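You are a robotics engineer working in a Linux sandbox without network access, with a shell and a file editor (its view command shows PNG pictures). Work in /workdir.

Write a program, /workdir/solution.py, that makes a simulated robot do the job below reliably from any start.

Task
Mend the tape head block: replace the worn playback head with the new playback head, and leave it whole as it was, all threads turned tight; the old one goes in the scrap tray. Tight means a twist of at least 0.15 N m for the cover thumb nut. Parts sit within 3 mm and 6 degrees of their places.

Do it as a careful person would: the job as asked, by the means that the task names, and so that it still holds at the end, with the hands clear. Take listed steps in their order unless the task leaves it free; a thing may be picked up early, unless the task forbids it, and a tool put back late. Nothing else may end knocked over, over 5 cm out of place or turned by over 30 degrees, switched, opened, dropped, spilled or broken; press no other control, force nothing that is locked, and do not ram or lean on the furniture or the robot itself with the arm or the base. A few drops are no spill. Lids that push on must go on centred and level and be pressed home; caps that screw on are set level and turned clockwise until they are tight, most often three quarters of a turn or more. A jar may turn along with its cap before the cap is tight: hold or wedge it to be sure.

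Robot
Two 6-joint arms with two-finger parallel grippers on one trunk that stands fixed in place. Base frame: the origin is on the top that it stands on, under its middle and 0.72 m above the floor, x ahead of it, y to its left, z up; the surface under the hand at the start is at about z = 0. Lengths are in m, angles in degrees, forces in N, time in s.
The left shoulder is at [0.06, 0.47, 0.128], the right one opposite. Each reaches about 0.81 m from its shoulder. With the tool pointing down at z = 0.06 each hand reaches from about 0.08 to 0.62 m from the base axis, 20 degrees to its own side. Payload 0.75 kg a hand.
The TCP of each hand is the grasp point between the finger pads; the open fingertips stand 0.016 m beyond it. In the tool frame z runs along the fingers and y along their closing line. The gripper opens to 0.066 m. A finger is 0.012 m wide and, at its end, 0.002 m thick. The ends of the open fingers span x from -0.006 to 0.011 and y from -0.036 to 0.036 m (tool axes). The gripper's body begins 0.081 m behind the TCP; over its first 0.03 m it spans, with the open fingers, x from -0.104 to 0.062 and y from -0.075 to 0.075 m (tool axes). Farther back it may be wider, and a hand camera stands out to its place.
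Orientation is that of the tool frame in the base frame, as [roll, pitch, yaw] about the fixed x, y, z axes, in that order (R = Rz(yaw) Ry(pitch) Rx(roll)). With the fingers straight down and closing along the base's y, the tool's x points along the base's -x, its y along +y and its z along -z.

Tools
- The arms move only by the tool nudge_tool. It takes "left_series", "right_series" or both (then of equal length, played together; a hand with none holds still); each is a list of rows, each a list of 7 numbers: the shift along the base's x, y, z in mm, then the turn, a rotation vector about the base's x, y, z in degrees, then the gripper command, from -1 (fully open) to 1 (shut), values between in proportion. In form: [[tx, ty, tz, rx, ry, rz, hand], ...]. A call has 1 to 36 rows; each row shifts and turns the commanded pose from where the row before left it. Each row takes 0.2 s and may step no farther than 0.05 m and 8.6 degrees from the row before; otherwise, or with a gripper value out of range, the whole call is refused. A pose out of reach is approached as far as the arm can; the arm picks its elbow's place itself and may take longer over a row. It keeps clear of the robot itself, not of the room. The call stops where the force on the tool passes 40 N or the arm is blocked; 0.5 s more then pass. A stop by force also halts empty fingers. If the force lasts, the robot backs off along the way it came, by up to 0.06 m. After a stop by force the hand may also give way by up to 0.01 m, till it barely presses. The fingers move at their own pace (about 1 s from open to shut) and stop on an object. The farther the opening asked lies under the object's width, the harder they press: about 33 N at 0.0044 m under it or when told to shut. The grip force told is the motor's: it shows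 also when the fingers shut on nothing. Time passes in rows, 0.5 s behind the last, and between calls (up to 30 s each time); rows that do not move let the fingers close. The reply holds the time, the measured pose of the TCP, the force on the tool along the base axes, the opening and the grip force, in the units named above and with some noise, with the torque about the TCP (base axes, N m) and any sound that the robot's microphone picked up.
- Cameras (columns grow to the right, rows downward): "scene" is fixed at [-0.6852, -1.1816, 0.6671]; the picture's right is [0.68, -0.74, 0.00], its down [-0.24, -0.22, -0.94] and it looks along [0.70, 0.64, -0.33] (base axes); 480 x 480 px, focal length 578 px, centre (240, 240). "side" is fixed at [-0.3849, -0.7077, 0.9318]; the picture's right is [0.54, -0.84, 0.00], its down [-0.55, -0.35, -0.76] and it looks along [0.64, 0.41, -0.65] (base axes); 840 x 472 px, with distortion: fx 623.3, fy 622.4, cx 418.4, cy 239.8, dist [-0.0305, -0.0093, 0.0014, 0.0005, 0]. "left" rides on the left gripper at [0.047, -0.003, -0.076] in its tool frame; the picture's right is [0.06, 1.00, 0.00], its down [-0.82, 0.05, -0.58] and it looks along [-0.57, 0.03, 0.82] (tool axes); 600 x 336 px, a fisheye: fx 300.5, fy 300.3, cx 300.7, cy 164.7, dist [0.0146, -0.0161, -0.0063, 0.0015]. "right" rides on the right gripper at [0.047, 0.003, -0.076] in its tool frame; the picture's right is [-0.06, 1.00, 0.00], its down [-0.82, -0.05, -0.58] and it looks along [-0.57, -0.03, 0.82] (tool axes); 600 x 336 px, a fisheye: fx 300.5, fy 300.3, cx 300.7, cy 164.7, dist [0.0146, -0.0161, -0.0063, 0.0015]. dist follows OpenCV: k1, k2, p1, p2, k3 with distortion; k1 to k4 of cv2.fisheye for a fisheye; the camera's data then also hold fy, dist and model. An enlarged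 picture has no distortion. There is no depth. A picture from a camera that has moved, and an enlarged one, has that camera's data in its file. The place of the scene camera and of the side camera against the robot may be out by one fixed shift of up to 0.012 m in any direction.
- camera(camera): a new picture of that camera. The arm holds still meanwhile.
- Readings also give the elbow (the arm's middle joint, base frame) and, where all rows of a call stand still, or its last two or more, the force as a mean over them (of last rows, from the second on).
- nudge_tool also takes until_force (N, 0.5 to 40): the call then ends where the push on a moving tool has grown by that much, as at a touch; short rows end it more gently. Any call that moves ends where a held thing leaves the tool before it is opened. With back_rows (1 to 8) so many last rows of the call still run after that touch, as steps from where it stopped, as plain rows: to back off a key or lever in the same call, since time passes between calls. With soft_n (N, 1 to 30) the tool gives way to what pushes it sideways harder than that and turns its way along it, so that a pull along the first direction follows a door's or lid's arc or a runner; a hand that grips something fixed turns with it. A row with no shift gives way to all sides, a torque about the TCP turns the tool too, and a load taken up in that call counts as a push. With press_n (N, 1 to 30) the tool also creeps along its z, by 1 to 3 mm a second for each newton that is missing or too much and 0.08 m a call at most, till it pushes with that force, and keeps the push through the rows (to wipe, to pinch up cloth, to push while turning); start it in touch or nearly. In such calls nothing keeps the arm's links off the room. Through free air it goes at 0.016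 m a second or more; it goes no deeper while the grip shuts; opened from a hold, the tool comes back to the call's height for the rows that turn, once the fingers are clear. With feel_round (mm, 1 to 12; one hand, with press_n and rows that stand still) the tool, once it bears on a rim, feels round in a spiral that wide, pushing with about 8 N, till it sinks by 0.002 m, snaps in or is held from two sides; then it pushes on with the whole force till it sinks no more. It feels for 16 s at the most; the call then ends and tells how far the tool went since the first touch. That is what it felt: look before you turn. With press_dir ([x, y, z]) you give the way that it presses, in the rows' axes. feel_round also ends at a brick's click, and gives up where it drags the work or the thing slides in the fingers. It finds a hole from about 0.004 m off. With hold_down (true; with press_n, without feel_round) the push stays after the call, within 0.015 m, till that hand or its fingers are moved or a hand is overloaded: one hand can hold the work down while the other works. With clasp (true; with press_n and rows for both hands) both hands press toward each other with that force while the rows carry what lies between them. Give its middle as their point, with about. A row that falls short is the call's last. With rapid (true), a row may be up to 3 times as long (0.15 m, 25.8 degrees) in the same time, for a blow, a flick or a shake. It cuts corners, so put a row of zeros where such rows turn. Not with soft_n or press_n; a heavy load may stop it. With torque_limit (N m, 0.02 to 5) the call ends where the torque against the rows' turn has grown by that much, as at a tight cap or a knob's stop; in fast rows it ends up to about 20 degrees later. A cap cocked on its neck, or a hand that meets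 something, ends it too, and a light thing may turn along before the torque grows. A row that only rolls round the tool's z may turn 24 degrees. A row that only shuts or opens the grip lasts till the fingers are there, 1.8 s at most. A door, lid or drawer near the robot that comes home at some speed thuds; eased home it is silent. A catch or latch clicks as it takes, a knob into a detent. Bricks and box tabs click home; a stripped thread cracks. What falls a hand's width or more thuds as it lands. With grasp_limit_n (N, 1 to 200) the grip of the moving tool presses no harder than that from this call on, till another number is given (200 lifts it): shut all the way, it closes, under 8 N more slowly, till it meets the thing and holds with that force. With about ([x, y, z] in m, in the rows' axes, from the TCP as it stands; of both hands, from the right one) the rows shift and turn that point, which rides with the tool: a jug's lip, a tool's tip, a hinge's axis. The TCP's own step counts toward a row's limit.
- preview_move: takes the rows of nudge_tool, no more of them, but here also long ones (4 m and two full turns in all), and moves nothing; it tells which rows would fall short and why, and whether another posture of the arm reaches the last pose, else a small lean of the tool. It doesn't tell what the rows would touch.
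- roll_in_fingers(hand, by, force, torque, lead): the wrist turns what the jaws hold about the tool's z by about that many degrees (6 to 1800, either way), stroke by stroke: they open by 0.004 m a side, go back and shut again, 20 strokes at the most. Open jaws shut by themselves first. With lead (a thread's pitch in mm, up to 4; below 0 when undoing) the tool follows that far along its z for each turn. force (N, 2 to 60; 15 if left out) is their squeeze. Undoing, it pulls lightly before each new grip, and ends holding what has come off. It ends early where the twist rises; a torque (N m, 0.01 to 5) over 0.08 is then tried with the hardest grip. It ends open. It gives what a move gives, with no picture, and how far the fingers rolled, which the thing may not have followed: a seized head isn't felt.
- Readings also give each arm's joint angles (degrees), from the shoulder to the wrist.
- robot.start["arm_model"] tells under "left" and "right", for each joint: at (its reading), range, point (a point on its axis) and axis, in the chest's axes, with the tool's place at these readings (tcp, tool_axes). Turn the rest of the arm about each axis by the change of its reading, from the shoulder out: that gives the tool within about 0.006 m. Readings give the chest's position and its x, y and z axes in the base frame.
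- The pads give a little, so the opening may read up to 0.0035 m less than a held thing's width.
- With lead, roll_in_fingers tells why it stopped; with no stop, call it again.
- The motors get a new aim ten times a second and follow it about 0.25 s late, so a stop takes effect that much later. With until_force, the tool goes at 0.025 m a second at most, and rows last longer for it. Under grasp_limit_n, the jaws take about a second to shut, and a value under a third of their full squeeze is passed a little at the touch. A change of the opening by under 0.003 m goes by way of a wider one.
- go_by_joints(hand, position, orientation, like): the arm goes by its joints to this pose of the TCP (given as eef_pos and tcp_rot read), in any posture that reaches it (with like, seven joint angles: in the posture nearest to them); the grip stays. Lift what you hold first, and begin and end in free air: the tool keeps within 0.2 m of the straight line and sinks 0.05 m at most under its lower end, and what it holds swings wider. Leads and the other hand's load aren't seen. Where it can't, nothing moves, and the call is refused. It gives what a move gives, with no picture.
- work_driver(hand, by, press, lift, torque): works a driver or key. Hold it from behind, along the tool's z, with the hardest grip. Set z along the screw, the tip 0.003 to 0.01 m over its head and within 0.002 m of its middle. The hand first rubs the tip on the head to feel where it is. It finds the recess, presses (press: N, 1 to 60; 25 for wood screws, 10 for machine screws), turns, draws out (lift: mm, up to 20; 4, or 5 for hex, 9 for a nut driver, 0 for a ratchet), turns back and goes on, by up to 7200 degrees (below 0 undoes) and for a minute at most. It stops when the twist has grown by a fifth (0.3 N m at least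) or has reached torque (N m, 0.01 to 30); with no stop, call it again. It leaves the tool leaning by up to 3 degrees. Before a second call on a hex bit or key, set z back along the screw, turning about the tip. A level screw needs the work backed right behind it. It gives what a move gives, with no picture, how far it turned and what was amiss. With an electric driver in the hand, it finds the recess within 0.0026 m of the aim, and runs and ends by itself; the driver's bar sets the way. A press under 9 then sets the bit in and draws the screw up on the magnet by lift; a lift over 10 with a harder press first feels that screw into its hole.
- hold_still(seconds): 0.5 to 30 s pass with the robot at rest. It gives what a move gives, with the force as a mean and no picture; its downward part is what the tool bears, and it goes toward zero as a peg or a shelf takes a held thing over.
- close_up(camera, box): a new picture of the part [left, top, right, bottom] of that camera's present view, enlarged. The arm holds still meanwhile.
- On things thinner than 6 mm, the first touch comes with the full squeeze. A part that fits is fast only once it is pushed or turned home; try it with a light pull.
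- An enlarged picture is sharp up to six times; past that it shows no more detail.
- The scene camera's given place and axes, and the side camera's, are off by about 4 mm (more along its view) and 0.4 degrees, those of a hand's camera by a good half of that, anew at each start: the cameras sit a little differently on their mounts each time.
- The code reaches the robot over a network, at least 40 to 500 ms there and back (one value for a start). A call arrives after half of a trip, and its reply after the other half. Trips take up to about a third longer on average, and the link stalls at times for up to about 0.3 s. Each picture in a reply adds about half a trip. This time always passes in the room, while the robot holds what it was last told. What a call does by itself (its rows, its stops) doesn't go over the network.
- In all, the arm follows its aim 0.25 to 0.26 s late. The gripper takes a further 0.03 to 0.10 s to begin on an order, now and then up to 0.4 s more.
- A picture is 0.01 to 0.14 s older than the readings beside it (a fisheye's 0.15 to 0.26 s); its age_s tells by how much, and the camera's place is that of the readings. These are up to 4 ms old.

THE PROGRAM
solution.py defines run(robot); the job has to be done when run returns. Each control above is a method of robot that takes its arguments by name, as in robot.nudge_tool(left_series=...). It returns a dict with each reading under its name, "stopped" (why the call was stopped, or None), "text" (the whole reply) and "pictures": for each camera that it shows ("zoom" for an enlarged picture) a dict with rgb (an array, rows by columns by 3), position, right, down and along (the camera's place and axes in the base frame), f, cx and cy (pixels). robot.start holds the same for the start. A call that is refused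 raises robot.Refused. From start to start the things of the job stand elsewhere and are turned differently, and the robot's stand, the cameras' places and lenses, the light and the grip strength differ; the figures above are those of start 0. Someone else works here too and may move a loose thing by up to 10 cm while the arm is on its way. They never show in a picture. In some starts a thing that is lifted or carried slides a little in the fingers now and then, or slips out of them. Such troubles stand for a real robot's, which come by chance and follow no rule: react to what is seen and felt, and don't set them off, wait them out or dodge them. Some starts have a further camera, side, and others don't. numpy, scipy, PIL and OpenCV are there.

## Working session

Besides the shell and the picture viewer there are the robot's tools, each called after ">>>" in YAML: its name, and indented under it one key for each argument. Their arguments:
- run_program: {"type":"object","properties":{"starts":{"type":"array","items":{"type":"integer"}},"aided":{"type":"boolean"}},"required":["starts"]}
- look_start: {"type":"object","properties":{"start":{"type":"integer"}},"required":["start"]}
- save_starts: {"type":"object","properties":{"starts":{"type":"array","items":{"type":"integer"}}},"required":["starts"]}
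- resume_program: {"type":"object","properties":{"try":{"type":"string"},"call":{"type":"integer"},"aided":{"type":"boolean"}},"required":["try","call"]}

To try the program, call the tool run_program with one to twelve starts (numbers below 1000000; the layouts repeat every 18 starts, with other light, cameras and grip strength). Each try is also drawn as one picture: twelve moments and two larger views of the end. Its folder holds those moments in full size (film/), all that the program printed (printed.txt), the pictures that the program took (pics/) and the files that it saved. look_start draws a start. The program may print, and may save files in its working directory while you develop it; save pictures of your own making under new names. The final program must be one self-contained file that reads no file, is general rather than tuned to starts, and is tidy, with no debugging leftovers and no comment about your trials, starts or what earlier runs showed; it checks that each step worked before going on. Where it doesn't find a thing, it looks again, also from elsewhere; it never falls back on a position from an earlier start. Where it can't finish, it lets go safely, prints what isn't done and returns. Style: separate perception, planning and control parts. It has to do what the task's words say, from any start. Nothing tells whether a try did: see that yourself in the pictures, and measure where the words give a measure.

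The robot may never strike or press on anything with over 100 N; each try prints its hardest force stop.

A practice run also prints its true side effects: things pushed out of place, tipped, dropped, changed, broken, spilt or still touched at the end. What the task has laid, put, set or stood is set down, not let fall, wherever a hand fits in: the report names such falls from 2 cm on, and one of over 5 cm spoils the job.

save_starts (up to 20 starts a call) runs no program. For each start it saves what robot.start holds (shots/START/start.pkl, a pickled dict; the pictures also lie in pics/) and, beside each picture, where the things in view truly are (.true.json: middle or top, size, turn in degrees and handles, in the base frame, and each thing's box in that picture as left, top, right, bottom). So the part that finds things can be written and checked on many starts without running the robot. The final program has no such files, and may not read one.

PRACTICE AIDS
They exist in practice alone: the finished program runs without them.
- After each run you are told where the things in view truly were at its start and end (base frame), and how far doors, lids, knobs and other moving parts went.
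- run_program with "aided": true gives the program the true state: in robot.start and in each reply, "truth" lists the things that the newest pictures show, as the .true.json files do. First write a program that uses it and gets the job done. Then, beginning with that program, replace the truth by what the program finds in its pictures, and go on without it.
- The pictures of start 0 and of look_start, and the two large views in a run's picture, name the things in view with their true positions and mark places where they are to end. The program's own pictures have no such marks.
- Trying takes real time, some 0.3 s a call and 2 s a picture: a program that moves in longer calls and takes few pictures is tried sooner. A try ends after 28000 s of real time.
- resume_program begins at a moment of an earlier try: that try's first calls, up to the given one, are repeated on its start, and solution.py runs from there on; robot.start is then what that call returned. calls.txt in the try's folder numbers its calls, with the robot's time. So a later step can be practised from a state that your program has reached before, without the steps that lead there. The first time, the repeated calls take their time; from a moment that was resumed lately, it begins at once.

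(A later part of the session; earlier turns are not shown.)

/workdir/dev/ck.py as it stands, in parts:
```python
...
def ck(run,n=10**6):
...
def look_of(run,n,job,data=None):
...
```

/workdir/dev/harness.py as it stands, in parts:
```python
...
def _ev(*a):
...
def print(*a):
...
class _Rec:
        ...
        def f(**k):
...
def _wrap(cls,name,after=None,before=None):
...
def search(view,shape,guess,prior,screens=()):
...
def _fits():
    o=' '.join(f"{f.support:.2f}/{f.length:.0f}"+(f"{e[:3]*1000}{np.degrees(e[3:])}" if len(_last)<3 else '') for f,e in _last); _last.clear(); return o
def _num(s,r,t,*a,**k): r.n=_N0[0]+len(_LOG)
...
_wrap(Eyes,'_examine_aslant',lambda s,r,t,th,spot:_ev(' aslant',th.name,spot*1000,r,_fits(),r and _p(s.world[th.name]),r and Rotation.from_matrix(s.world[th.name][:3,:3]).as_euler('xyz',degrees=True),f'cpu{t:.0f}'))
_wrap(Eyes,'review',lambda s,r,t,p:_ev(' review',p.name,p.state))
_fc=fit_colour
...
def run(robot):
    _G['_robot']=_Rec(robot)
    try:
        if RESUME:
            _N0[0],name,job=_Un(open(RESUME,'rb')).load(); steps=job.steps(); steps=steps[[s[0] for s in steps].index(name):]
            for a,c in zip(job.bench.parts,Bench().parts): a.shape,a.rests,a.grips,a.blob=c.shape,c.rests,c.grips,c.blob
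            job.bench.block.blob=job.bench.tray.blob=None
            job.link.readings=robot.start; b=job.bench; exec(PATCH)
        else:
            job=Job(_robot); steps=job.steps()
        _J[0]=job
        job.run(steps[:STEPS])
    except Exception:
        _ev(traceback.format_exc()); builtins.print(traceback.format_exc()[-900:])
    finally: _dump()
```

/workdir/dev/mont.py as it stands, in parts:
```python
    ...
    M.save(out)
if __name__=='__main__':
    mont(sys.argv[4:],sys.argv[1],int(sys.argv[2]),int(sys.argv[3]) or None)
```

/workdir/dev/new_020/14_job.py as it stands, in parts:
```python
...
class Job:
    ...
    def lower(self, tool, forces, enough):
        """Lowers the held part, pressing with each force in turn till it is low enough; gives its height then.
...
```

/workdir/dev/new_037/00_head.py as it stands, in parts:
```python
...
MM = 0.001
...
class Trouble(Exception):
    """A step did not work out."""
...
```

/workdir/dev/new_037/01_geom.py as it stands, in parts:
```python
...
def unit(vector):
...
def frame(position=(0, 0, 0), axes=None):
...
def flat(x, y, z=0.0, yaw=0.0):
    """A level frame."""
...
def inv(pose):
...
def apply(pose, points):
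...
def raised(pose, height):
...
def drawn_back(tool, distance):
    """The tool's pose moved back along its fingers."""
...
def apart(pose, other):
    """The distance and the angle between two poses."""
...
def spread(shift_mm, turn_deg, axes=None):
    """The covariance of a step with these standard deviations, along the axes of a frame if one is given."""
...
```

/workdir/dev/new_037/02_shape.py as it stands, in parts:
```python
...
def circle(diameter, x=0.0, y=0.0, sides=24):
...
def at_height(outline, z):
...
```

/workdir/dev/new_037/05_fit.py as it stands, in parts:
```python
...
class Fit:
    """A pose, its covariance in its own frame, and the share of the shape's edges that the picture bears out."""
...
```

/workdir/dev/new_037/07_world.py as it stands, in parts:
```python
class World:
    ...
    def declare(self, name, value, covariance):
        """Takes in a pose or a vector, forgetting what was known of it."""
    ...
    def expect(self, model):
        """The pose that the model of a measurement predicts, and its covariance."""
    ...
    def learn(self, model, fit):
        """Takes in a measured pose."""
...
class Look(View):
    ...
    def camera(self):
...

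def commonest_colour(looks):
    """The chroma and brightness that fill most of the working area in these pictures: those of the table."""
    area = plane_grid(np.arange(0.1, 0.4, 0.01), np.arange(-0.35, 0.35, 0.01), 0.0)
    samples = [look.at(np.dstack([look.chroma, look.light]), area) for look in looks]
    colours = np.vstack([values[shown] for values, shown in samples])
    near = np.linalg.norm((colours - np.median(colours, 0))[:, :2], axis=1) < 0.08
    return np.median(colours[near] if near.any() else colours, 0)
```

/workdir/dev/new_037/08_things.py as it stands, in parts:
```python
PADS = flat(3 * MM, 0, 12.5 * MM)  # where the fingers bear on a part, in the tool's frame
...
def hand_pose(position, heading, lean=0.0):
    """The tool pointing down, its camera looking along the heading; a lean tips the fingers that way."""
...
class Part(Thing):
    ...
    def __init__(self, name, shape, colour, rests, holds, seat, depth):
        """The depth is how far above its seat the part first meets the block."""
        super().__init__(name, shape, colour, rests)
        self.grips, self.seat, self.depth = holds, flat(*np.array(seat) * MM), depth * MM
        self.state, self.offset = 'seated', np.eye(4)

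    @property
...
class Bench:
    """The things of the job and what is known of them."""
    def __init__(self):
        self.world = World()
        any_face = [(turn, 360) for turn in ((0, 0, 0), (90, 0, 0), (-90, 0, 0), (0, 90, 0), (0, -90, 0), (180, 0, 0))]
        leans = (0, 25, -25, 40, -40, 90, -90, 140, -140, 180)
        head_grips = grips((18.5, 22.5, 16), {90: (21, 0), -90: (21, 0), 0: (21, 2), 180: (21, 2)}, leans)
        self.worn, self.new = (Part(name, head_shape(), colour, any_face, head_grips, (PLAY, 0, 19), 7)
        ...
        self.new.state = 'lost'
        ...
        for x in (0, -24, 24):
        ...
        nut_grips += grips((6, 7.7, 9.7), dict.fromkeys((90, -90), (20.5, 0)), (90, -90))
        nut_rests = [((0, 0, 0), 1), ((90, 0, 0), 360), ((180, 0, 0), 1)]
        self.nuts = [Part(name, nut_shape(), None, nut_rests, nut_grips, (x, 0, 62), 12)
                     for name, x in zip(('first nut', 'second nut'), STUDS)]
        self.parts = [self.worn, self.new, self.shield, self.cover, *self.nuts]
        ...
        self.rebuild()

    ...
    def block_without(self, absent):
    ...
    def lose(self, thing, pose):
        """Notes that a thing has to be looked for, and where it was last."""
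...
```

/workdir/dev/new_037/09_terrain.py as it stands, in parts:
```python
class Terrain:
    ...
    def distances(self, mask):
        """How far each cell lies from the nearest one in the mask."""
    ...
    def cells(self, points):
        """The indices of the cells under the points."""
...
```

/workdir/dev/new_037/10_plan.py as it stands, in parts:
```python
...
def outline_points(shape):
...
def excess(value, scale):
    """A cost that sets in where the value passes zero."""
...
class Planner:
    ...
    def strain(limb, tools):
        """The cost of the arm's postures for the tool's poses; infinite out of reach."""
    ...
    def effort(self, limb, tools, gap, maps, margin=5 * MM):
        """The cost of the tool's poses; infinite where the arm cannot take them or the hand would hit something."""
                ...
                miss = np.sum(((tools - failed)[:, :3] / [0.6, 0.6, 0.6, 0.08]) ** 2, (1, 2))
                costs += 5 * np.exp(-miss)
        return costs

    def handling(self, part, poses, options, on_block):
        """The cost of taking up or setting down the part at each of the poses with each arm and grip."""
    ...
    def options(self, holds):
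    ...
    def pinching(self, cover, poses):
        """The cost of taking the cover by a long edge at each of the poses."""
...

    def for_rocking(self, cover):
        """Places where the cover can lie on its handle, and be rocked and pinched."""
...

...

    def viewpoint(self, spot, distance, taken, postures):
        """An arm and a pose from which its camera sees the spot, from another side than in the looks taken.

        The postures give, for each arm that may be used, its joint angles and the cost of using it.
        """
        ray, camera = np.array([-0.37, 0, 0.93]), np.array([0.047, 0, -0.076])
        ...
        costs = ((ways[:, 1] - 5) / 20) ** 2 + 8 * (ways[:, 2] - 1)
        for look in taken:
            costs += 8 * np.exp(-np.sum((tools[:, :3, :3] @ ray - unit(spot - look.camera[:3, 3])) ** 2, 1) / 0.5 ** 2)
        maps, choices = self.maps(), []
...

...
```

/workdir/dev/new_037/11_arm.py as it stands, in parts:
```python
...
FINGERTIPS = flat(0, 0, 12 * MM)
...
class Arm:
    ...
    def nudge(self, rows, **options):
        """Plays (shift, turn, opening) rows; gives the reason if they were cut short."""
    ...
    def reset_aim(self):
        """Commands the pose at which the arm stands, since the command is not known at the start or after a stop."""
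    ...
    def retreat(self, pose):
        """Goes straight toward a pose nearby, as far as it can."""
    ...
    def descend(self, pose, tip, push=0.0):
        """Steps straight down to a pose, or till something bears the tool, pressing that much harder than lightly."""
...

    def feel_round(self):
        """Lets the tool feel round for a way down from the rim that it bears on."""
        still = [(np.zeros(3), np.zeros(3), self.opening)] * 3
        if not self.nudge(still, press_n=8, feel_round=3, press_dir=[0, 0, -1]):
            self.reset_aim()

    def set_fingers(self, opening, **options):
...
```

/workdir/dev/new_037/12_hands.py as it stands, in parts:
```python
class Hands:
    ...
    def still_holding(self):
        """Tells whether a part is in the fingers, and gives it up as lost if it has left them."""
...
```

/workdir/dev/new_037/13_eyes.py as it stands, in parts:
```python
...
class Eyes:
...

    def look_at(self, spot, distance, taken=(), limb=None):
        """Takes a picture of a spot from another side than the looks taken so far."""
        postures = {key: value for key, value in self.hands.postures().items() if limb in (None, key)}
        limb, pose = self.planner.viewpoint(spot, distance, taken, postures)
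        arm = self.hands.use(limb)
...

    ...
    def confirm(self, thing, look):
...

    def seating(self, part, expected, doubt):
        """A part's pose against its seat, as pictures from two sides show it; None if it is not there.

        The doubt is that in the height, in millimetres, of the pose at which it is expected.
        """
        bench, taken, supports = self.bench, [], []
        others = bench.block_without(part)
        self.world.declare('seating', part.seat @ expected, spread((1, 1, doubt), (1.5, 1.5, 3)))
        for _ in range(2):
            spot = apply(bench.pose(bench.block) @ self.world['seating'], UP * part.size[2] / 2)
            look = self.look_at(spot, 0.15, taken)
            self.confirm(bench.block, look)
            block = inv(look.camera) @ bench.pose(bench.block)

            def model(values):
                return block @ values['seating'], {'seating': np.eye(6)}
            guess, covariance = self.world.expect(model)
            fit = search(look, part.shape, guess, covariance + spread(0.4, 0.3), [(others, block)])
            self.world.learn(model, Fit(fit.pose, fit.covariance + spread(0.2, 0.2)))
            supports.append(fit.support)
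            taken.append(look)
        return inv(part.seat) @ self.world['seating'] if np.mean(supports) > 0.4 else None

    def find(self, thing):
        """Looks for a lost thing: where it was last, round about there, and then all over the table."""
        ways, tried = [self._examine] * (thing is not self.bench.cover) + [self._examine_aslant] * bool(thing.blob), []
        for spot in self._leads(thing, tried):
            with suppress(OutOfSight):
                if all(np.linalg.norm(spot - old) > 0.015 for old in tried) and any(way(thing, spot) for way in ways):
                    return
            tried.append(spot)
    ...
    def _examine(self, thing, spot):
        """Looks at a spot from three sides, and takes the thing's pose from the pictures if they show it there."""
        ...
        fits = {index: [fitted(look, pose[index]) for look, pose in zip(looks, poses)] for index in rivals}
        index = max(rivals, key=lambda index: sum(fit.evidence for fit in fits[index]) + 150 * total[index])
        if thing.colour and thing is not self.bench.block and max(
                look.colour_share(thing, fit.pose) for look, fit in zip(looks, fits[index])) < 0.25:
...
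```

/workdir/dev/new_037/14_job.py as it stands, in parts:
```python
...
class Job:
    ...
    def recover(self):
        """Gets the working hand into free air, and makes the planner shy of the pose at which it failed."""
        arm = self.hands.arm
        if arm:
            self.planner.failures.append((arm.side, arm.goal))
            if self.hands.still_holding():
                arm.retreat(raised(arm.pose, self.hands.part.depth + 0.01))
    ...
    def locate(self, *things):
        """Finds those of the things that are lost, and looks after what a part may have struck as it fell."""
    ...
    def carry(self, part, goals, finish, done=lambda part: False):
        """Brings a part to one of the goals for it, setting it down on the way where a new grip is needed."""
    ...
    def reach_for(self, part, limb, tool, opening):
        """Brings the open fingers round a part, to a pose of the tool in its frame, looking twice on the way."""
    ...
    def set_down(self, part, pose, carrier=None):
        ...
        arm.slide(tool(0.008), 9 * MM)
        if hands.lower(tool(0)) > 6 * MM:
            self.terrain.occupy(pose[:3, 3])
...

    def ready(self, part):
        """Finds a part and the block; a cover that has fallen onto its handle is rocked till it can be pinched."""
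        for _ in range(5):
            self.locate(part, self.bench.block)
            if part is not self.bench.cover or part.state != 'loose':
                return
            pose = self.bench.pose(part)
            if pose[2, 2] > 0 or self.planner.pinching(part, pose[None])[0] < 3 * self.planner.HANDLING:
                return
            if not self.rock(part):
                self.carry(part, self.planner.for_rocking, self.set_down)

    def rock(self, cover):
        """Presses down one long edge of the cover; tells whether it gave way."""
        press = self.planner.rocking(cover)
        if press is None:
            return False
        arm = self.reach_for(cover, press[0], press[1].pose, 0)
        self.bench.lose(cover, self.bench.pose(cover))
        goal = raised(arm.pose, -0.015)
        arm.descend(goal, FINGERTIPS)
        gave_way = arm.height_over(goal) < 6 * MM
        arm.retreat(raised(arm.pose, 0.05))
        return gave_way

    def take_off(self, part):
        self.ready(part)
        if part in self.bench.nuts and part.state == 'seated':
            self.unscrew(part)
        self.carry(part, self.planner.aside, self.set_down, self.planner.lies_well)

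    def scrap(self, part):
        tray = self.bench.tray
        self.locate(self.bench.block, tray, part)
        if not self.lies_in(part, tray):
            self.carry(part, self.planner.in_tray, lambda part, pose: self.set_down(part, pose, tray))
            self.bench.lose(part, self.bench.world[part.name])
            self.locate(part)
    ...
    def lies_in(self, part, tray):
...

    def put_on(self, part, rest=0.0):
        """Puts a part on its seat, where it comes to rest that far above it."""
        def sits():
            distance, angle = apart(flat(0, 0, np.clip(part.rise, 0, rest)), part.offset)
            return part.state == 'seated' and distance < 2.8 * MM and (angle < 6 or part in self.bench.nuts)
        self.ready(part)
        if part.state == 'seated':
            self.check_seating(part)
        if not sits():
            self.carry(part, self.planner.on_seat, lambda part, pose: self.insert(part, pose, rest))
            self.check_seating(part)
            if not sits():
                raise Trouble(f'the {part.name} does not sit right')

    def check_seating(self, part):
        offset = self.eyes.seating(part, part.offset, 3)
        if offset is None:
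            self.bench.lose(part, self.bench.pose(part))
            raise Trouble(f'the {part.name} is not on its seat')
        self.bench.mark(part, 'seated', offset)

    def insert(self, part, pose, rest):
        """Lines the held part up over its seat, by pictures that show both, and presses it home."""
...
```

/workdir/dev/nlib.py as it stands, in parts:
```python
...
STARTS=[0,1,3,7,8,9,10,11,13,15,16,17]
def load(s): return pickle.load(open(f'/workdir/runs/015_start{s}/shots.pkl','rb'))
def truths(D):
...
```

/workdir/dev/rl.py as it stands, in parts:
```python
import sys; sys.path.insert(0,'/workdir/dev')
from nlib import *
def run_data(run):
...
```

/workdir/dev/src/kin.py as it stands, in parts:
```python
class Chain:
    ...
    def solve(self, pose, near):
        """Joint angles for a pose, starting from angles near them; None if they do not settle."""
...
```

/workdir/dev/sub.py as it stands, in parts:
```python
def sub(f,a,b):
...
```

```bash
cd /workdir; cat > /tmp/e8.py <<'E'
import sys; sys.path.insert(0,'/workdir/dev')
from sub import sub
# nut lying on the edges of collar and knurl
sub('08_things.py',"nut_rests = [((0, 0, 0), 1), ((90, 0, 0), 360), ((180, 0, 0), 1)]","nut_rests = [((0, 0, 0), 1), ((48, 0, 0), 360), ((90, 0, 0), 360), ((180, 0, 0), 1)]")
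# height by triangulation
sub('07_world.py','''def commonest_colour(''','''def crossing(looks, points):
    """The place nearest to the rays through a point in each camera's frame."""
    rays = [unit(look.camera[:3, :3] @ point) for look, point in zip(looks, points)]
    across = [np.eye(3) - np.outer(ray, ray) for ray in rays]
    return np.linalg.solve(sum(across), sum(matrix @ look.camera[:3, 3] for matrix, look in zip(across, looks)))


def commonest_colour(''')
sub('13_eyes.py','''        index = max(rivals, key=lambda index: sum(fit.evidence for fit in fits[index]) + 150 * total[index])
''','''
        def merit(index):
            middle = crossing(looks, [apply(fit.pose, thing.middle) for fit in fits[index]])
            sunk = apply(poses[0][index], thing.middle)[2] - middle[2]
            return sum(fit.evidence for fit in fits[index]) + 150 * total[index] - min(excess(sunk - 1.5 * MM, MM), 20)
        index = max(rivals, key=merit)
''')
# seating with rivals
s=open('/workdir/dev/new/13_eyes.py').read()
a=s.index('    def seating('); b=s.index('    def find(')
s=s[:a]+'''    def seating(self, part, expected, doubt):
        """A part's pose against its seat, as pictures from two sides show it; None if it is not there.

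        The doubt is that in the height, in millimetres, of the pose at which it is expected. A part that also fits
        its seat turned by a quarter is seen from the front, and counts as turned if that explains the pictures better.
        """
        bench, looks, blocks = self.bench, [], []
        others, turns = bench.block_without(part), range(0, 360, 90) if part.has_front else [0]
        for _ in range(2):
            pose = bench.pose(bench.block) @ part.seat @ expected
            along = pose[:3, 1] if part.has_front and not looks else None
            looks.append(self.look_at(apply(pose, part.middle), 0.15, looks, along=along))
            self.confirm(bench.block, looks[-1])
            blocks.append(inv(looks[-1].camera) @ bench.pose(bench.block))

        def measured(turn):
            fits = []
            start = part.seat @ expected @ flat(0, 0, 0, turn)
            self.world.declare('seating', start, spread((1, 1, doubt), (1.5, 1.5, 3)))
            for look, block in zip(looks, blocks):
                def model(values):
                    return block @ values['seating'], {'seating': np.eye(6)}
                guess, covariance = self.world.expect(model)
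                fits.append(search(look, part.shape, guess, covariance + spread(0.4, 0.3), [(others, block)]))
                self.world.learn(model, Fit(fits[-1].pose, fits[-1].covariance + spread(0.2, 0.2)))
            return sum(fit.evidence for fit in fits) - 6 * bool(turn), fits, inv(part.seat) @ self.world['seating']
        _, fits, offset = max(map(measured, turns), key=lambda result: result[0])
        return offset if np.mean([fit.support for fit in fits]) > 0.4 else None

'''+s[b:]
open('/workdir/dev/new/13_eyes.py','w').write(s)
sub('13_eyes.py','''    def look_at(self, spot, distance, taken=(), limb=None):
        """Takes a picture of a spot from another side than the looks taken so far."""''','''    def look_at(self, spot, distance, taken=(), limb=None, along=None):
        """Takes a picture of a spot from another side than the looks taken so far, at best along a direction."""''')
sub('13_eyes.py',"self.planner.viewpoint(spot, distance, taken, postures)","self.planner.viewpoint(spot, distance, taken, postures, along)")
sub('10_plan.py',"def viewpoint(self, spot, distance, taken, postures):","def viewpoint(self, spot, distance, taken, postures, along):")
sub('10_plan.py','''        The postures give, for each arm that may be used, its joint angles and the cost of using it.
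''','''        The postures give, for each arm that may be used, its joint angles and the cost of using it. If a level
        direction is given, the camera is to look well along it.
''')
sub('10_plan.py','''        for look in taken:
            costs += 8''','''        if along is not None:
            costs += excess(0.45 - tools[:, :3, :3] @ ray @ along, 0.1)
        for look in taken:
            costs += 8''')
sub('08_things.py','''        self.state, self.offset = 'seated', np.eye(4)
''','''        self.state, self.offset, self.has_front = 'seated', np.eye(4), rests[0][1] == 360
''')
# dragging
sub('10_plan.py','''    def for_rocking(self, cover):''','''    def taking(self, part):
        """The cost of taking up a loose part."""
        return self.handling(part, self.bench.pose(part)[None], self.options(part.grips), False).min()

    def dragging(self, part):
        """The arm, the tool's pose on top of a loose part, and the shift that best drags it into the open."""
        pose, maps = self.bench.pose(part), self.maps([part])
        outline = apply(pose, outline_points(part.shape))
        room = self.terrain.distances(np.maximum(maps[0], maps[2]) > outline[:, 2].min() + 3 * MM)
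        shifts = np.vstack([at_height(circle(2 * length, sides=12), 0) for length in (0.025, 0.05)])
        ways = outline + shifts[:, None, None] * np.array([0.3, 0.6, 1.0, 1.0])[:, None, None]
        crowding = 10 * excess(0.04 - room[self.terrain.cells(ways)], 0.02).mean((1, 2))
        top = np.append(apply(pose, part.middle)[:2], outline[:, 2].max() + 5 * MM)
        tools = np.array([hand_pose(top, heading, lean) @ inv(PADS) for heading in range(0, 360, 30)
                          for lean in (0, 20, -20)])
        choices = []
        for limb in self.limbs:
            start = self.effort(limb, tools, 0, maps) + self.strain(limb, drawn_back(tools, 0.04)) + 30 * tools[:, 2, 2]
            for shift, crowded in zip(shifts, crowding):
                costs = start + self.effort(limb, frame(shift) @ tools, 0, maps) + crowded
                choices.append((costs.min(), limb, inv(pose) @ tools[costs.argmin()], shift))
        cost, *choice = min(choices, key=lambda choice: choice[0])
        return choice if np.isfinite(cost) else None

    def for_rocking(self, cover):''')
sub('10_plan.py',"costs += 5 * np.exp(-miss)","costs += 10 * np.exp(-miss)")
sub('11_arm.py','''    def feel_round(self):
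        """Lets the tool feel round for a way down from the rim that it bears on."""
        still = [(np.zeros(3), np.zeros(3), self.opening)] * 3
        if not self.nudge(still, press_n=8, feel_round=3, press_dir=[0, 0, -1]):
            self.reset_aim()
''','''    def press(self, force, shifts, **options):
        """Shifts the tool, row by row, while it presses down."""
        rows = [(shift, np.zeros(3), self.opening) for shift in shifts]
        if not self.nudge(rows, press_n=force, press_dir=[0, 0, -1], **options):
            self.reset_aim()

    def feel_round(self):
        """Lets the tool feel round for a way down from the rim that it bears on."""
        self.press(8, np.zeros((3, 3)), feel_round=3)
''')
s=open('/workdir/dev/new/14_job.py').read()
a=s.index('    def ready('); b=s.index('    def rock(')
s=s[:a]+'''    def ready(self, part):
        """Finds a part and the block, and makes a part that lies badly fit to be taken.

        A cover that has fallen onto its handle is rocked till it can be pinched; a part without room is dragged out.
        """
        planner = self.planner
        for tries in range(6):
            self.locate(part, self.bench.block)
            if part.state != 'loose':
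                return
            pose = self.bench.pose(part)
            on_handle = part is self.bench.cover and pose[2, 2] < 0
            cramped = planner.taking(part) > 3.5 * planner.HANDLING
            if not (planner.pinching(part, pose[None])[0] > 3 * planner.HANDLING if on_handle else cramped):
                return
            if on_handle and tries % 3 < 2 and self.rock(part):
                continue
            if not cramped:
                self.carry(part, planner.for_rocking, self.set_down)
            elif not self.drag(part):
                return

    def drag(self, part):
        """Slides a part along under the fingertips; tells whether an arm could do that."""
        self.locate(part)
        way = self.planner.dragging(part)
        if way is None:
            return False
        limb, tool, shift = way
        arm = self.reach_for(part, limb, tool, 0)
        self.bench.lose(part, frame(shift) @ self.bench.pose(part))
        arm.descend(raised(arm.pose, -0.02), FINGERTIPS)
        arm.press(4, np.outer([0] * 4 + [0.1] * 10, shift))
        arm.retreat(raised(arm.pose, 0.05))
        return True

'''+s[b:]
a=s.index('    def put_on('); b=s.index('    def check_seating(')
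s=s[:a]+'''    def put_on(self, part, rest=0.0):
        """Puts a part on its seat, where it comes to rest that far above it.

        One that sits wrong is first laid aside and looked at afresh.
        """
        def sits():
            self.check_seating(part)
            distance, angle = apart(flat(0, 0, np.clip(part.rise, 0, rest)), part.offset)
            return distance < 2.8 * MM and (angle < 6 or part in self.bench.nuts)
        self.ready(part)
        if part.state == 'seated':
            if sits():
                return
            self.carry(part, self.planner.aside, self.set_down)
            self.bench.lose(part, self.bench.world[part.name])
            self.ready(part)
        self.carry(part, self.planner.on_seat, lambda part, pose: self.insert(part, pose, rest))
        if not sits():
            raise Trouble(f'the {part.name} does not sit right')

'''+s[b:]
open('/workdir/dev/new/14_job.py','w').write(s)
sub('14_job.py','''        if not self.lies_in(part, tray):
            self.carry(''','''        if not self.lies_in(part, tray):
            self.ready(part)
            self.carry(''')
sub('14_job.py',"        if hands.lower(tool(0)) > 6 * MM:","        if hands.lower(tool(0)) > 3 * MM and hands.lower(tool(0), 5) > 6 * MM:")
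sub('14_job.py','''        """Gets the working hand into free air, and makes the planner shy of the pose at which it failed."""
        arm = self.hands.arm
        if arm:
            self.planner.failures.append((arm.side, arm.goal))
''','''        """Gets the working hand into free air; unless a part slipped, the planner grows shy of the failed pose."""
        arm = self.hands.arm
        if arm:
            if self.hands.part is None or self.hands.still_holding():
                self.planner.failures.append((arm.side, arm.goal))
''')
sub('/workdir/dev/harness.py',"a.shape,a.rests,a.grips,a.blob=c.shape,c.rests,c.grips,c.blob","a.shape,a.rests,a.grips,a.blob,a.has_front=c.shape,c.rests,c.grips,c.blob,c.has_front")
sub('/workdir/dev/harness.py',"_wrap(Eyes,'review',","_wrap(Planner,'dragging',lambda s,r,t,p:_ev(' dragging',p.name,r and (r[0].side,r[2]*1000),'taking %.0f'%s.taking(p)))\n_wrap(Eyes,'review',")
E
python /tmp/e8.py; awk 'length>120{print FILENAME": "FNR}' dev/new/*.py; cat dev/rl.py; cat > /tmp/t4.py <<'E'
# replays _examine on recorded pictures
import sys; sys.path.insert(0,'/workdir/dev')
from ck import *
import nlib
def fresh(run,n):
    job=ck(run,n); b=job.bench
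    for a,c in zip(b.parts,Bench().parts): a.shape,a.rests,a.grips,a.blob,a.has_front=c.shape,c.rests,c.grips,c.blob,c.has_front
    return job
def replay(run,ns,name,spot,ckn=None,last=None):
    run='/workdir/runs/'+run; D=run_data(run); job=fresh(run,ckn or ns[0]); b=job.bench
    thing={p.name:p for p in b.parts}[name]; b.lose(thing,last)
    looks=iter([look_of(run,n,job,D) for n in ns]); job.eyes.look_at=lambda *a,**k: next(looks)
    out=[]; s0=nlib.search; c0=nlib.crossing; zs=[]
    def s(*a,**k): f=s0(*a,**k); out.append(f'{f.support:.2f}/{f.length:.0f}'); return f
    def c(*a): p=c0(*a); zs.append(round(p[2]*1000,1)); return p
    nlib.search=s; nlib.crossing=c
    try: r=job.eyes._examine(thing,np.array(spot)/1000)
    except StopIteration: r='more'
    nlib.search=s0; nlib.crossing=c0
    p=b.world[thing.name] if r is True else np.eye(4)
    print(run[-12:],name,ns,r,(p[:3,3]*1000).round(1),p[2,:3],' '.join(out[:13]),np.array(zs)); return job
if __name__=='__main__':
    replay('037_start238',[564,566,568],'second nut',[226.9,-295.7,0])
    replay('037_start238',[661,663,665],'second nut',[226.9,-295.7,0])
    replay('037_start245',[102,104,106],'first nut',[310.3,136.6,0])
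    replay('037_start249',[601,603,605],'first nut',[290.8,101.9,0])
E
python /tmp/t4.py
```

```text
import sys; sys.path.insert(0,'/workdir/dev')
from nlib import *
def run_data(run):
    L=pickle.load(open(run+'/log.pkl','rb')); F=pickle.load(open(run+'/fits.pkl','rb'))
    ns=[int(l.split()[0]) for l in open(run+'/calls.txt') if l.split()[-1] in ('close_up','camera')]
    files=sorted((f for f in glob.glob(run+'/pics/*.png') if '/000_' not in f),key=lambda f:int(f.split('/')[-1].split('_')[0]))
    last=int(open(run+'/calls.txt').readlines()[-1].split()[0])
    return dict(zip(range(last-len(L)+1,last+1),L)),F,dict(zip(ns[::-1],files[::-1]))
def view_of(f):
    p=json.load(open(f[:-4]+'.json')); p['rgb']=np.array(Image.open(f).convert('RGB')); return View(p)
037_start238 second nut [564, 566, 568] True [ 226.2 -290.5    4.8] [-0.    0.73  0.69] 0.60/53 0.60/53 0.74/58 0.82/56 0.60/53 0.72/58 [10.2]
037_start238 second nut [661, 663, 665] True [ 226.1 -290.5    4.7] [0.   0.73 0.68] 0.33/58 0.57/52 0.71/55 0.73/57 0.57/52 0.71/55 [9.8]
037_start245 first nut [102, 104, 106] False [0. 0. 0.] [0. 0. 1.] 0.56/55 0.40/65 0.41/67 0.62/61 0.54/57 0.41/58 0.61/52 0.24/57 0.34/54 0.54/58 0.34/54 0.22/55 0.43/56 [ 7.7  2.5 -1.8  4.7  4.7  6.2]
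037_start249 first nut [601, 603, 605] True [287.9 101.   15.3] [-0.02  0.01 -1.  ] 0.51/71 0.51/71 0.45/72 0.56/61 0.52/58 0.48/59 0.58/52 0.27/34 0.32/36 0.46/53 0.39/40 0.34/52 0.48/57 [ 5.7  1.2 19.6  3.9  4.8]
```

```bash
cd /workdir; ls; ls dev dev/new; wc -l dev/new/*.py; ls runs | tail -30; cat dev/build.sh
```

```text
dev
events.txt
pics
runs
shots
solution.py
start0
dev:
a1.py
a2.py
body.py
body2.py
build.sh
bundle.py
ck.py
crop.py
errdata.pkl
ev.sh
f1.py
harness.py
j1.py
j2.py
k1.py
k2.py
k3.py
k4.py
k5.py
l1.py
lib.py
m.png
m1.py
m2.png
m2.py
maps.py
maps2.py
mont.py
new
new_020
new_024
new_029
new_031
new_033
new_037
nlib.py
parts.txt
rl.py
s1.py
scene0.png
scene1.png
side0.png
side1.png
side2.png
slides.py
src
sub.py
sumrun.py
t1.py
t10.py
t11.py
t2.py
t3.py
t4.py
t5.py
t6.py
t7.py
t8.py
t9.py
tr.py
vf.py
vz.py
w013.pkl
xbase.py
xbuild.sh

dev/new:
00_head.py
01_geom.py
02_shape.py
03_models.py
04_view.py
05_fit.py
06_kin.py
07_world.py
08_things.py
09_terrain.py
10_plan.py
11_arm.py
12_hands.py
13_eyes.py
14_job.py
    23 dev/new/00_head.py
    80 dev/new/01_geom.py
   127 dev/new/02_shape.py
   107 dev/new/03_models.py
    79 dev/new/04_view.py
   201 dev/new/05_fit.py
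    72 dev/new/06_kin.py
   154 dev/new/07_world.py
   148 dev/new/08_things.py
   111 dev/new/09_terrain.py
   337 dev/new/10_plan.py
   222 dev/new/11_arm.py
   102 dev/new/12_hands.py
   284 dev/new/13_eyes.py
   361 dev/new/14_job.py
  2408 total
031_start211
031_start213
031_start214
031_start215
032_start213
033_start216
033_start217
033_start218
033_start220
033_start222
033_start224
033_start226
033_start227
033_start230
033_start231
034_start231
035_start224
036_start217
037_start235
037_start237
037_start238
037_start239
037_start241
037_start243
037_start245
037_start246
037_start247
037_start249
037_start250
037_start251
#!/bin/bash
# build.sh [dev]: concatenates dev/new into solution.py; with dev, appends the logging harness
cd /workdir; python - "$@" <<'P'
import glob,sys,os
parts=[open(f).read().strip('\n') for f in sorted(glob.glob('dev/new/*.py'))]
text='\n\n\n'.join(parts)+'\n'
if len(sys.argv)>1: text+='\n\n'+open('dev/harness.py').read().replace('DROPS={}','DROPS='+os.environ.get('DROPS','{}')).replace("PATCH=''",'PATCH='+repr(os.environ.get('PATCH',''))).replace('RESUME=None','RESUME='+(repr(sys.argv[2]) if len(sys.argv)>2 else 'None')).replace('STEPS=None','STEPS='+(sys.argv[3] if len(sys.argv)>3 else 'None'))
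open('solution.py','w').write(text); print(len(text.splitlines()),'lines')
P
```

```bash
cd /workdir; cat dev/new/14_job.py
```

```text
# ======================================================================================================================
# Control: the job
# ======================================================================================================================

class Job:
    """The steps of the repair. Each checks its result, and is begun anew from what is then known if it fails."""
    TRIES = 8
    STROKE = 164.0
    TIGHT = 0.2  # N m beyond the wrist's friction, with a margin over what the nuts need
    TIGHT_ENOUGH = 0.26  # N m at which to stop turning

    def __init__(self, robot):
        self.link, self.bench = Link(robot), Bench()
        limbs = [Limb(side, robot.start, self.bench.world) for side in ('left', 'right')]
        self.terrain = Terrain(self.bench, [limb.chain.shoulder for limb in limbs])
        self.planner = Planner(self.bench, self.terrain, limbs)
        self.hands = Hands(self.link, self.bench, self.planner)
        self.eyes = Eyes(self.bench, self.terrain, self.planner, self.hands)

    def steps(self):
        bench = self.bench
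        steps = [('clear the view', self.hands.withdraw), ('find the head block', self.find_block)]
        steps += [(f'find the {thing.name}', self.locate, thing) for thing in (bench.tray, bench.new)]
        steps += [(f'take off the {part.name}', self.take_off, part)
                  for part in (*bench.nuts, bench.cover, bench.shield)]
        steps += [('put the worn head in the scrap tray', self.scrap, bench.worn)]
        steps += [(f'fit the {part.name}', self.put_on, part) for part in (bench.new, bench.shield, bench.cover)]
        return steps + [(f'tighten the {nut.name}', self.screw_on, nut) for nut in bench.nuts]

    def run(self, steps):
        for index, (name, step, *arguments) in enumerate(steps):
            if not self.attempt(name, step, *arguments):
                print('Not done: ' + '; '.join(name for name, *_ in steps[index:]) + '.')
                break
        else:
            print('The head block is mended.')
        if not self.attempt('free the hands', self.free_hands):
            self.attempt('let go', self.let_go_here)
        self.attempt('clear the hands', self.hands.park)

    def attempt(self, name, step, *arguments):
        for failures in range(self.TRIES):
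            try:
                if failures:
                    self.recover()
                step(*arguments)
                return True
            except Trouble as trouble:
                print(f'Could not {name} yet: {trouble}.')
        return False

    def recover(self):
        """Gets the working hand into free air; unless a part slipped, the planner grows shy of the failed pose."""
        arm = self.hands.arm
        if arm:
            if self.hands.part is None or self.hands.still_holding():
                self.planner.failures.append((arm.side, arm.goal))
            if self.hands.still_holding():
                arm.retreat(raised(arm.pose, self.hands.part.depth + 0.01))
            else:
                arm.set_fingers(max(arm.opening, arm.gap + 6 * MM))
                self.hands.back_off()

    def find_block(self):
        """Surveys the table, finds the block and calibrates both arms on it."""
        self.eyes.survey(self.eyes.LOOKOUTS[0])
        outlook = self.eyes.outlook
        self.terrain.chart(outlook)
        self.locate(self.bench.block)
        for limb in sorted(self.planner.limbs, key=lambda limb: limb is not self.hands.arm.limb):
            self.eyes.calibrate(limb)
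        self.terrain.chart(outlook)

    def locate(self, *things):
        """Finds those of the things that are lost, and looks after what a part may have struck as it fell."""
        for thing in things:
            if thing.state != 'lost':
                continue
            self.free_hands()
            if thing not in self.bench.parts:
                self.eyes.find(thing)
            elif not self.dropped_on_seat(thing):
                self.eyes.find(thing)
                for other in self.bench.in_way_of(thing):
                    self.eyes.review(other)

    def dropped_on_seat(self, part):
        """Tells whether a small part that was lost over its seat has dropped back onto it."""
        if part.last_seen is None or part is self.bench.cover:
            return False
        place = inv(self.bench.pose(self.bench.block) @ part.seat) @ part.last_seen
        if np.linalg.norm(place[:2, 3]) > 0.012:
            return False
        offset = self.eyes.seating(part, flat(0, 0, min(part.depth / 2, 5 * MM)), 5)
        if offset is not None:
            self.bench.mark(part, 'seated', offset)
        return offset is not None

    def free_hands(self):
        if self.hands.arm and self.hands.still_holding():
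            self.carry(self.hands.part, self.planner.aside, self.set_down)

    def let_go_here(self):
        """Lowers the held part onto whatever is under it, as there is no better place for it."""
        if self.hands.still_holding():
            self.hands.lower(raised(self.hands.arm.pose, -self.hands.held_pose[2, 3]))
            self.hands.let_go(14 * MM)

    def carry(self, part, goals, finish, done=lambda part: False):
        """Brings a part to one of the goals for it, setting it down on the way where a new grip is needed."""
        for _ in range(4):
            if part.state != 'held':
                self.locate(part, self.bench.block)
                if done(part):
                    return None
                move = self.planner.next_move(part, self.bench.pose(part), goals(part))
                self.pick(part, move.limb, move.grip)
            move = self.planner.next_move(part, self.hands.held_pose, goals(part), self.hands.hold())
            if move.final:
                return finish(part, move.pose)
            self.set_down(part, move.pose)
        raise Trouble(f'the {part.name} gets no nearer to its place')

    def reach_for(self, part, limb, tool, opening):
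        """Brings the open fingers round a part, to a pose of the tool in its frame, looking twice on the way."""
        bench, arm = self.bench, self.hands.use(limb)
        landmark = bench.block if part.state == 'seated' else part

        def aim(distance):
            return drawn_back(bench.pose(part) @ tool, distance)
        farthest = next((distance for distance in (0.06, 0.05, 0.04)
                         if np.isfinite(self.planner.strain(limb, aim(distance)))), 0.035)
        arm.opening = arm.OPEN
        self.hands.go(aim(farthest))
        self.eyes.confirm(landmark, arm.look())
        arm.opening = opening
        arm.slide(aim(0.022), 12 * MM)
        self.eyes.confirm(landmark, arm.look())
        arm.settle(aim(0.02), across=0.8 * MM, along=2 * MM)
        arm.slide(aim(0))
        arm.settle(aim(0), across=1.2 * MM, along=1.5 * MM, tries=3)
        return arm

    def pick(self, part, limb, grip):
        seated = part.state == 'seated'
        lift = part.depth - part.rise + 0.012 if seated else 0.022
        arm = self.reach_for(part, limb, grip.pose, grip.width + (8.5 if seated else 14) * MM)
        self.hands.close_on(part, grip)
        arm.slide(raised(arm.pose, lift))
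        self.eyes.see_held(arm.look())

    def set_down(self, part, pose, carrier=None):
        """Lays the held part at a pose on the table, or in the carrier, which may have moved since it was seen."""
        bench, hands, arm = self.bench, self.hands, self.hands.arm
        place = inv(bench.pose(carrier)) @ pose if carrier else pose

        def tool(height):
            return raised(bench.pose(carrier) @ place if carrier else place, height) @ inv(hands.in_hand)
        hands.go(within_reach(arm.chain, tool(0.035)))
        look = arm.look()
        self.eyes.see_held(look)
        if carrier:
            self.eyes.confirm(carrier, look)
        elif not self.eyes.shows_bare(look, part, pose):
            self.terrain.occupy(pose[:3, 3])
            raise Trouble(f'something lies where the {part.name} was to go')
        arm.slide(tool(0.008), 9 * MM)
        if hands.lower(tool(0)) > 3 * MM and hands.lower(tool(0), 5) > 6 * MM:
            self.terrain.occupy(pose[:3, 3])
            raise Trouble(f'the {part.name} met something above the table')
        pose = flat(*(hands.held_pose - pose)[:2, 3]) @ pose
        bench.world.declare(part.name, pose, spread((1.5, 1.5, 0.3), (0.3, 0.3, 2), frame(axes=pose[:3, :3].T)))
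        if hands.hold()[1].from_above:
            bench.mark(part, 'loose')
        else:
            bench.lose(part, pose)
        hands.let_go(14 * MM)

    def ready(self, part):
        """Finds a part and the block, and makes a part that lies badly fit to be taken.

        A cover that has fallen onto its handle is rocked till it can be pinched; a part without room is dragged out.
        """
        planner = self.planner
        for tries in range(6):
            self.locate(part, self.bench.block)
            if part.state != 'loose':
                return
            pose = self.bench.pose(part)
            on_handle = part is self.bench.cover and pose[2, 2] < 0
            cramped = planner.taking(part) > 3.5 * planner.HANDLING
            if not (planner.pinching(part, pose[None])[0] > 3 * planner.HANDLING if on_handle else cramped):
                return
            if on_handle and tries % 3 < 2 and self.rock(part):
                continue
            if not cramped:
                self.carry(part, planner.for_rocking, self.set_down)
            elif not self.drag(part):
                return

    def drag(self, part):
        """Slides a part along under the fingertips; tells whether an arm could do that."""
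        self.locate(part)
        way = self.planner.dragging(part)
        if way is None:
            return False
        limb, tool, shift = way
        arm = self.reach_for(part, limb, tool, 0)
        self.bench.lose(part, frame(shift) @ self.bench.pose(part))
        arm.descend(raised(arm.pose, -0.02), FINGERTIPS)
        arm.press(4, np.outer([0] * 4 + [0.1] * 10, shift))
        arm.retreat(raised(arm.pose, 0.05))
        return True

    def rock(self, cover):
        """Presses down one long edge of the cover; tells whether it gave way."""
        press = self.planner.rocking(cover)
        if press is None:
            return False
        arm = self.reach_for(cover, press[0], press[1].pose, 0)
        self.bench.lose(cover, self.bench.pose(cover))
        goal = raised(arm.pose, -0.015)
        arm.descend(goal, FINGERTIPS)
        gave_way = arm.height_over(goal) < 6 * MM
        arm.retreat(raised(arm.pose, 0.05))
        return gave_way

    def take_off(self, part):
        self.ready(part)
        if part in self.bench.nuts and part.state == 'seated':
            self.unscrew(part)
        self.carry(part, self.planner.aside, self.set_down, self.planner.lies_well)

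    def scrap(self, part):
        tray = self.bench.tray
        self.locate(self.bench.block, tray, part)
        if not self.lies_in(part, tray):
            self.ready(part)
            self.carry(part, self.planner.in_tray, lambda part, pose: self.set_down(part, pose, tray))
            self.bench.lose(part, self.bench.world[part.name])
            self.locate(part)
            if not self.lies_in(part, tray):
                raise Trouble(f'the {part.name} lies beside the tray')

    def lies_in(self, part, tray):
        if part.state != 'loose':
            return False
        corners = apply(inv(self.bench.pose(tray)) @ self.bench.pose(part), part.shape.corners)
        return np.all(np.abs(corners[:, :2]) < tray.size[:2] / 2)

    def put_on(self, part, rest=0.0):
        """Puts a part on its seat, where it comes to rest that far above it.

        One that sits wrong is first laid aside and looked at afresh.
        """
        def sits():
            self.check_seating(part)
            distance, angle = apart(flat(0, 0, np.clip(part.rise, 0, rest)), part.offset)
            return distance < 2.8 * MM and (angle < 6 or part in self.bench.nuts)
        self.ready(part)
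        if part.state == 'seated':
            if sits():
                return
            self.carry(part, self.planner.aside, self.set_down)
            self.bench.lose(part, self.bench.world[part.name])
            self.ready(part)
        self.carry(part, self.planner.on_seat, lambda part, pose: self.insert(part, pose, rest))
        if not sits():
            raise Trouble(f'the {part.name} does not sit right')

    def check_seating(self, part):
        offset = self.eyes.seating(part, part.offset, 3)
        if offset is None:
            self.bench.lose(part, self.bench.pose(part))
            raise Trouble(f'the {part.name} is not on its seat')
        self.bench.mark(part, 'seated', offset)

    def insert(self, part, pose, rest):
        """Lines the held part up over its seat, by pictures that show both, and presses it home."""
        bench, hands, arm = self.bench, self.hands, self.hands.arm
        place = raised(inv(bench.pose(bench.block)) @ pose, rest)
        entry = part.depth - rest

        def tool(height):
            return raised(bench.pose(bench.block) @ place, height) @ inv(hands.in_hand)
        for move, height in ((hands.go, 0.015), (arm.slide, 0.003)):
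            move(tool(entry + height))
            look = arm.look()
            self.eyes.see_held(look)
            self.eyes.confirm(bench.block, look)
        arm.settle(tool(entry + 0.003), across=0.35 * MM, along=1.5 * MM, tip=hands.tip)
        height = self.press_home(tool(0), snaps=part is bench.new)
        if height > 3.5 * MM:
            raise Trouble(f'the {part.name} sticks {height:.3f} m above its seat')
        bench.mark(part, 'seated', flat(0, 0, rest))
        hands.let_go(8.5 * MM)

    def press_home(self, tool, snaps):
        """Lowers the held part till it is home, pressing harder and feeling round if need be; gives its height."""
        arm, self.link.sounds = self.hands.arm, ''
        for feel, push in ((False, 0), (False, 7), (True, 0), (False, 14)):
            if feel:
                arm.feel_round()
                tool = raised(arm.pose, -arm.height_over(tool))
            height = self.hands.lower(tool, push)
            if (push and 'snap' in self.link.sounds) if snaps else height < 2.5 * MM:
                break
        return height

    def turn(self, nut, way, rounds, squeeze):
        """Turns a nut, clockwise if the way is 1, in rounds of four strokes, following it along its thread."""
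        limb, tool = self.planner.turning(nut, way * self.STROKE)
        arm = self.reach_for(nut, limb, tool, 0.03)
        for _ in range(rounds):
            arm.strokes(way * self.STROKE, 4, squeeze)
            self.bench.mark(nut, 'seated', flat(0, 0, np.clip(nut.rise - way * 1.6 * MM, 0, THREAD)))
            self.eyes.confirm(self.bench.block, arm.look())
            arm.settle(self.bench.pose(nut) @ tool, across=0.7 * MM, along=1.5 * MM, tries=5)
        return arm

    def unscrew(self, nut):
        if nut.rise < THREAD - 2 * MM:
            self.turn(nut, -1, 2 + int((THREAD - nut.rise) / (1.6 * MM)), 200)
            self.hands.back_off()
            self.check_seating(nut)
            if nut.rise < THREAD - 2 * MM:
                raise Trouble(f'the {nut.name} has not come up its thread')

    def screw_on(self, nut):
        self.put_on(nut, THREAD)
        arm = self.turn(nut, 1, min(1 + int(nut.rise / (1.6 * MM)), 4), 10)
        torque = 0.0
        for _ in range(4):
            if torque < self.TIGHT:
                torque = self.tighten(arm)
        self.hands.back_off()
        self.check_seating(nut)
        if torque < self.TIGHT or nut.rise > 2.5 * MM:
            raise Trouble(f'the {nut.name} took {torque:.2f} N m and stands {nut.rise:.4f} m above the cover')
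        print(f'The {nut.name} is tight: {torque:.2f} N m.')

    def tighten(self, arm):
        """One slow stroke with the hardest grip; gives the highest torque that the nut took."""
        frictions = []
        for _ in range(3):
            arm.roll(3)
            frictions.append(arm.twisting)
        arm.set_fingers(0, grasp_limit_n=200)
        turned, torques = 9, [0.0]
        while turned < self.STROKE - 5 and torques[-1] < self.TIGHT_ENOUGH:
            arm.roll(5)
            turned += 5
            torques.append(arm.twisting - np.mean(frictions))
        arm.set_fingers(0.03)
        arm.roll(-turned)
        return max(torques)


def run(robot):
    job = Job(robot)
    job.run(job.steps())
```

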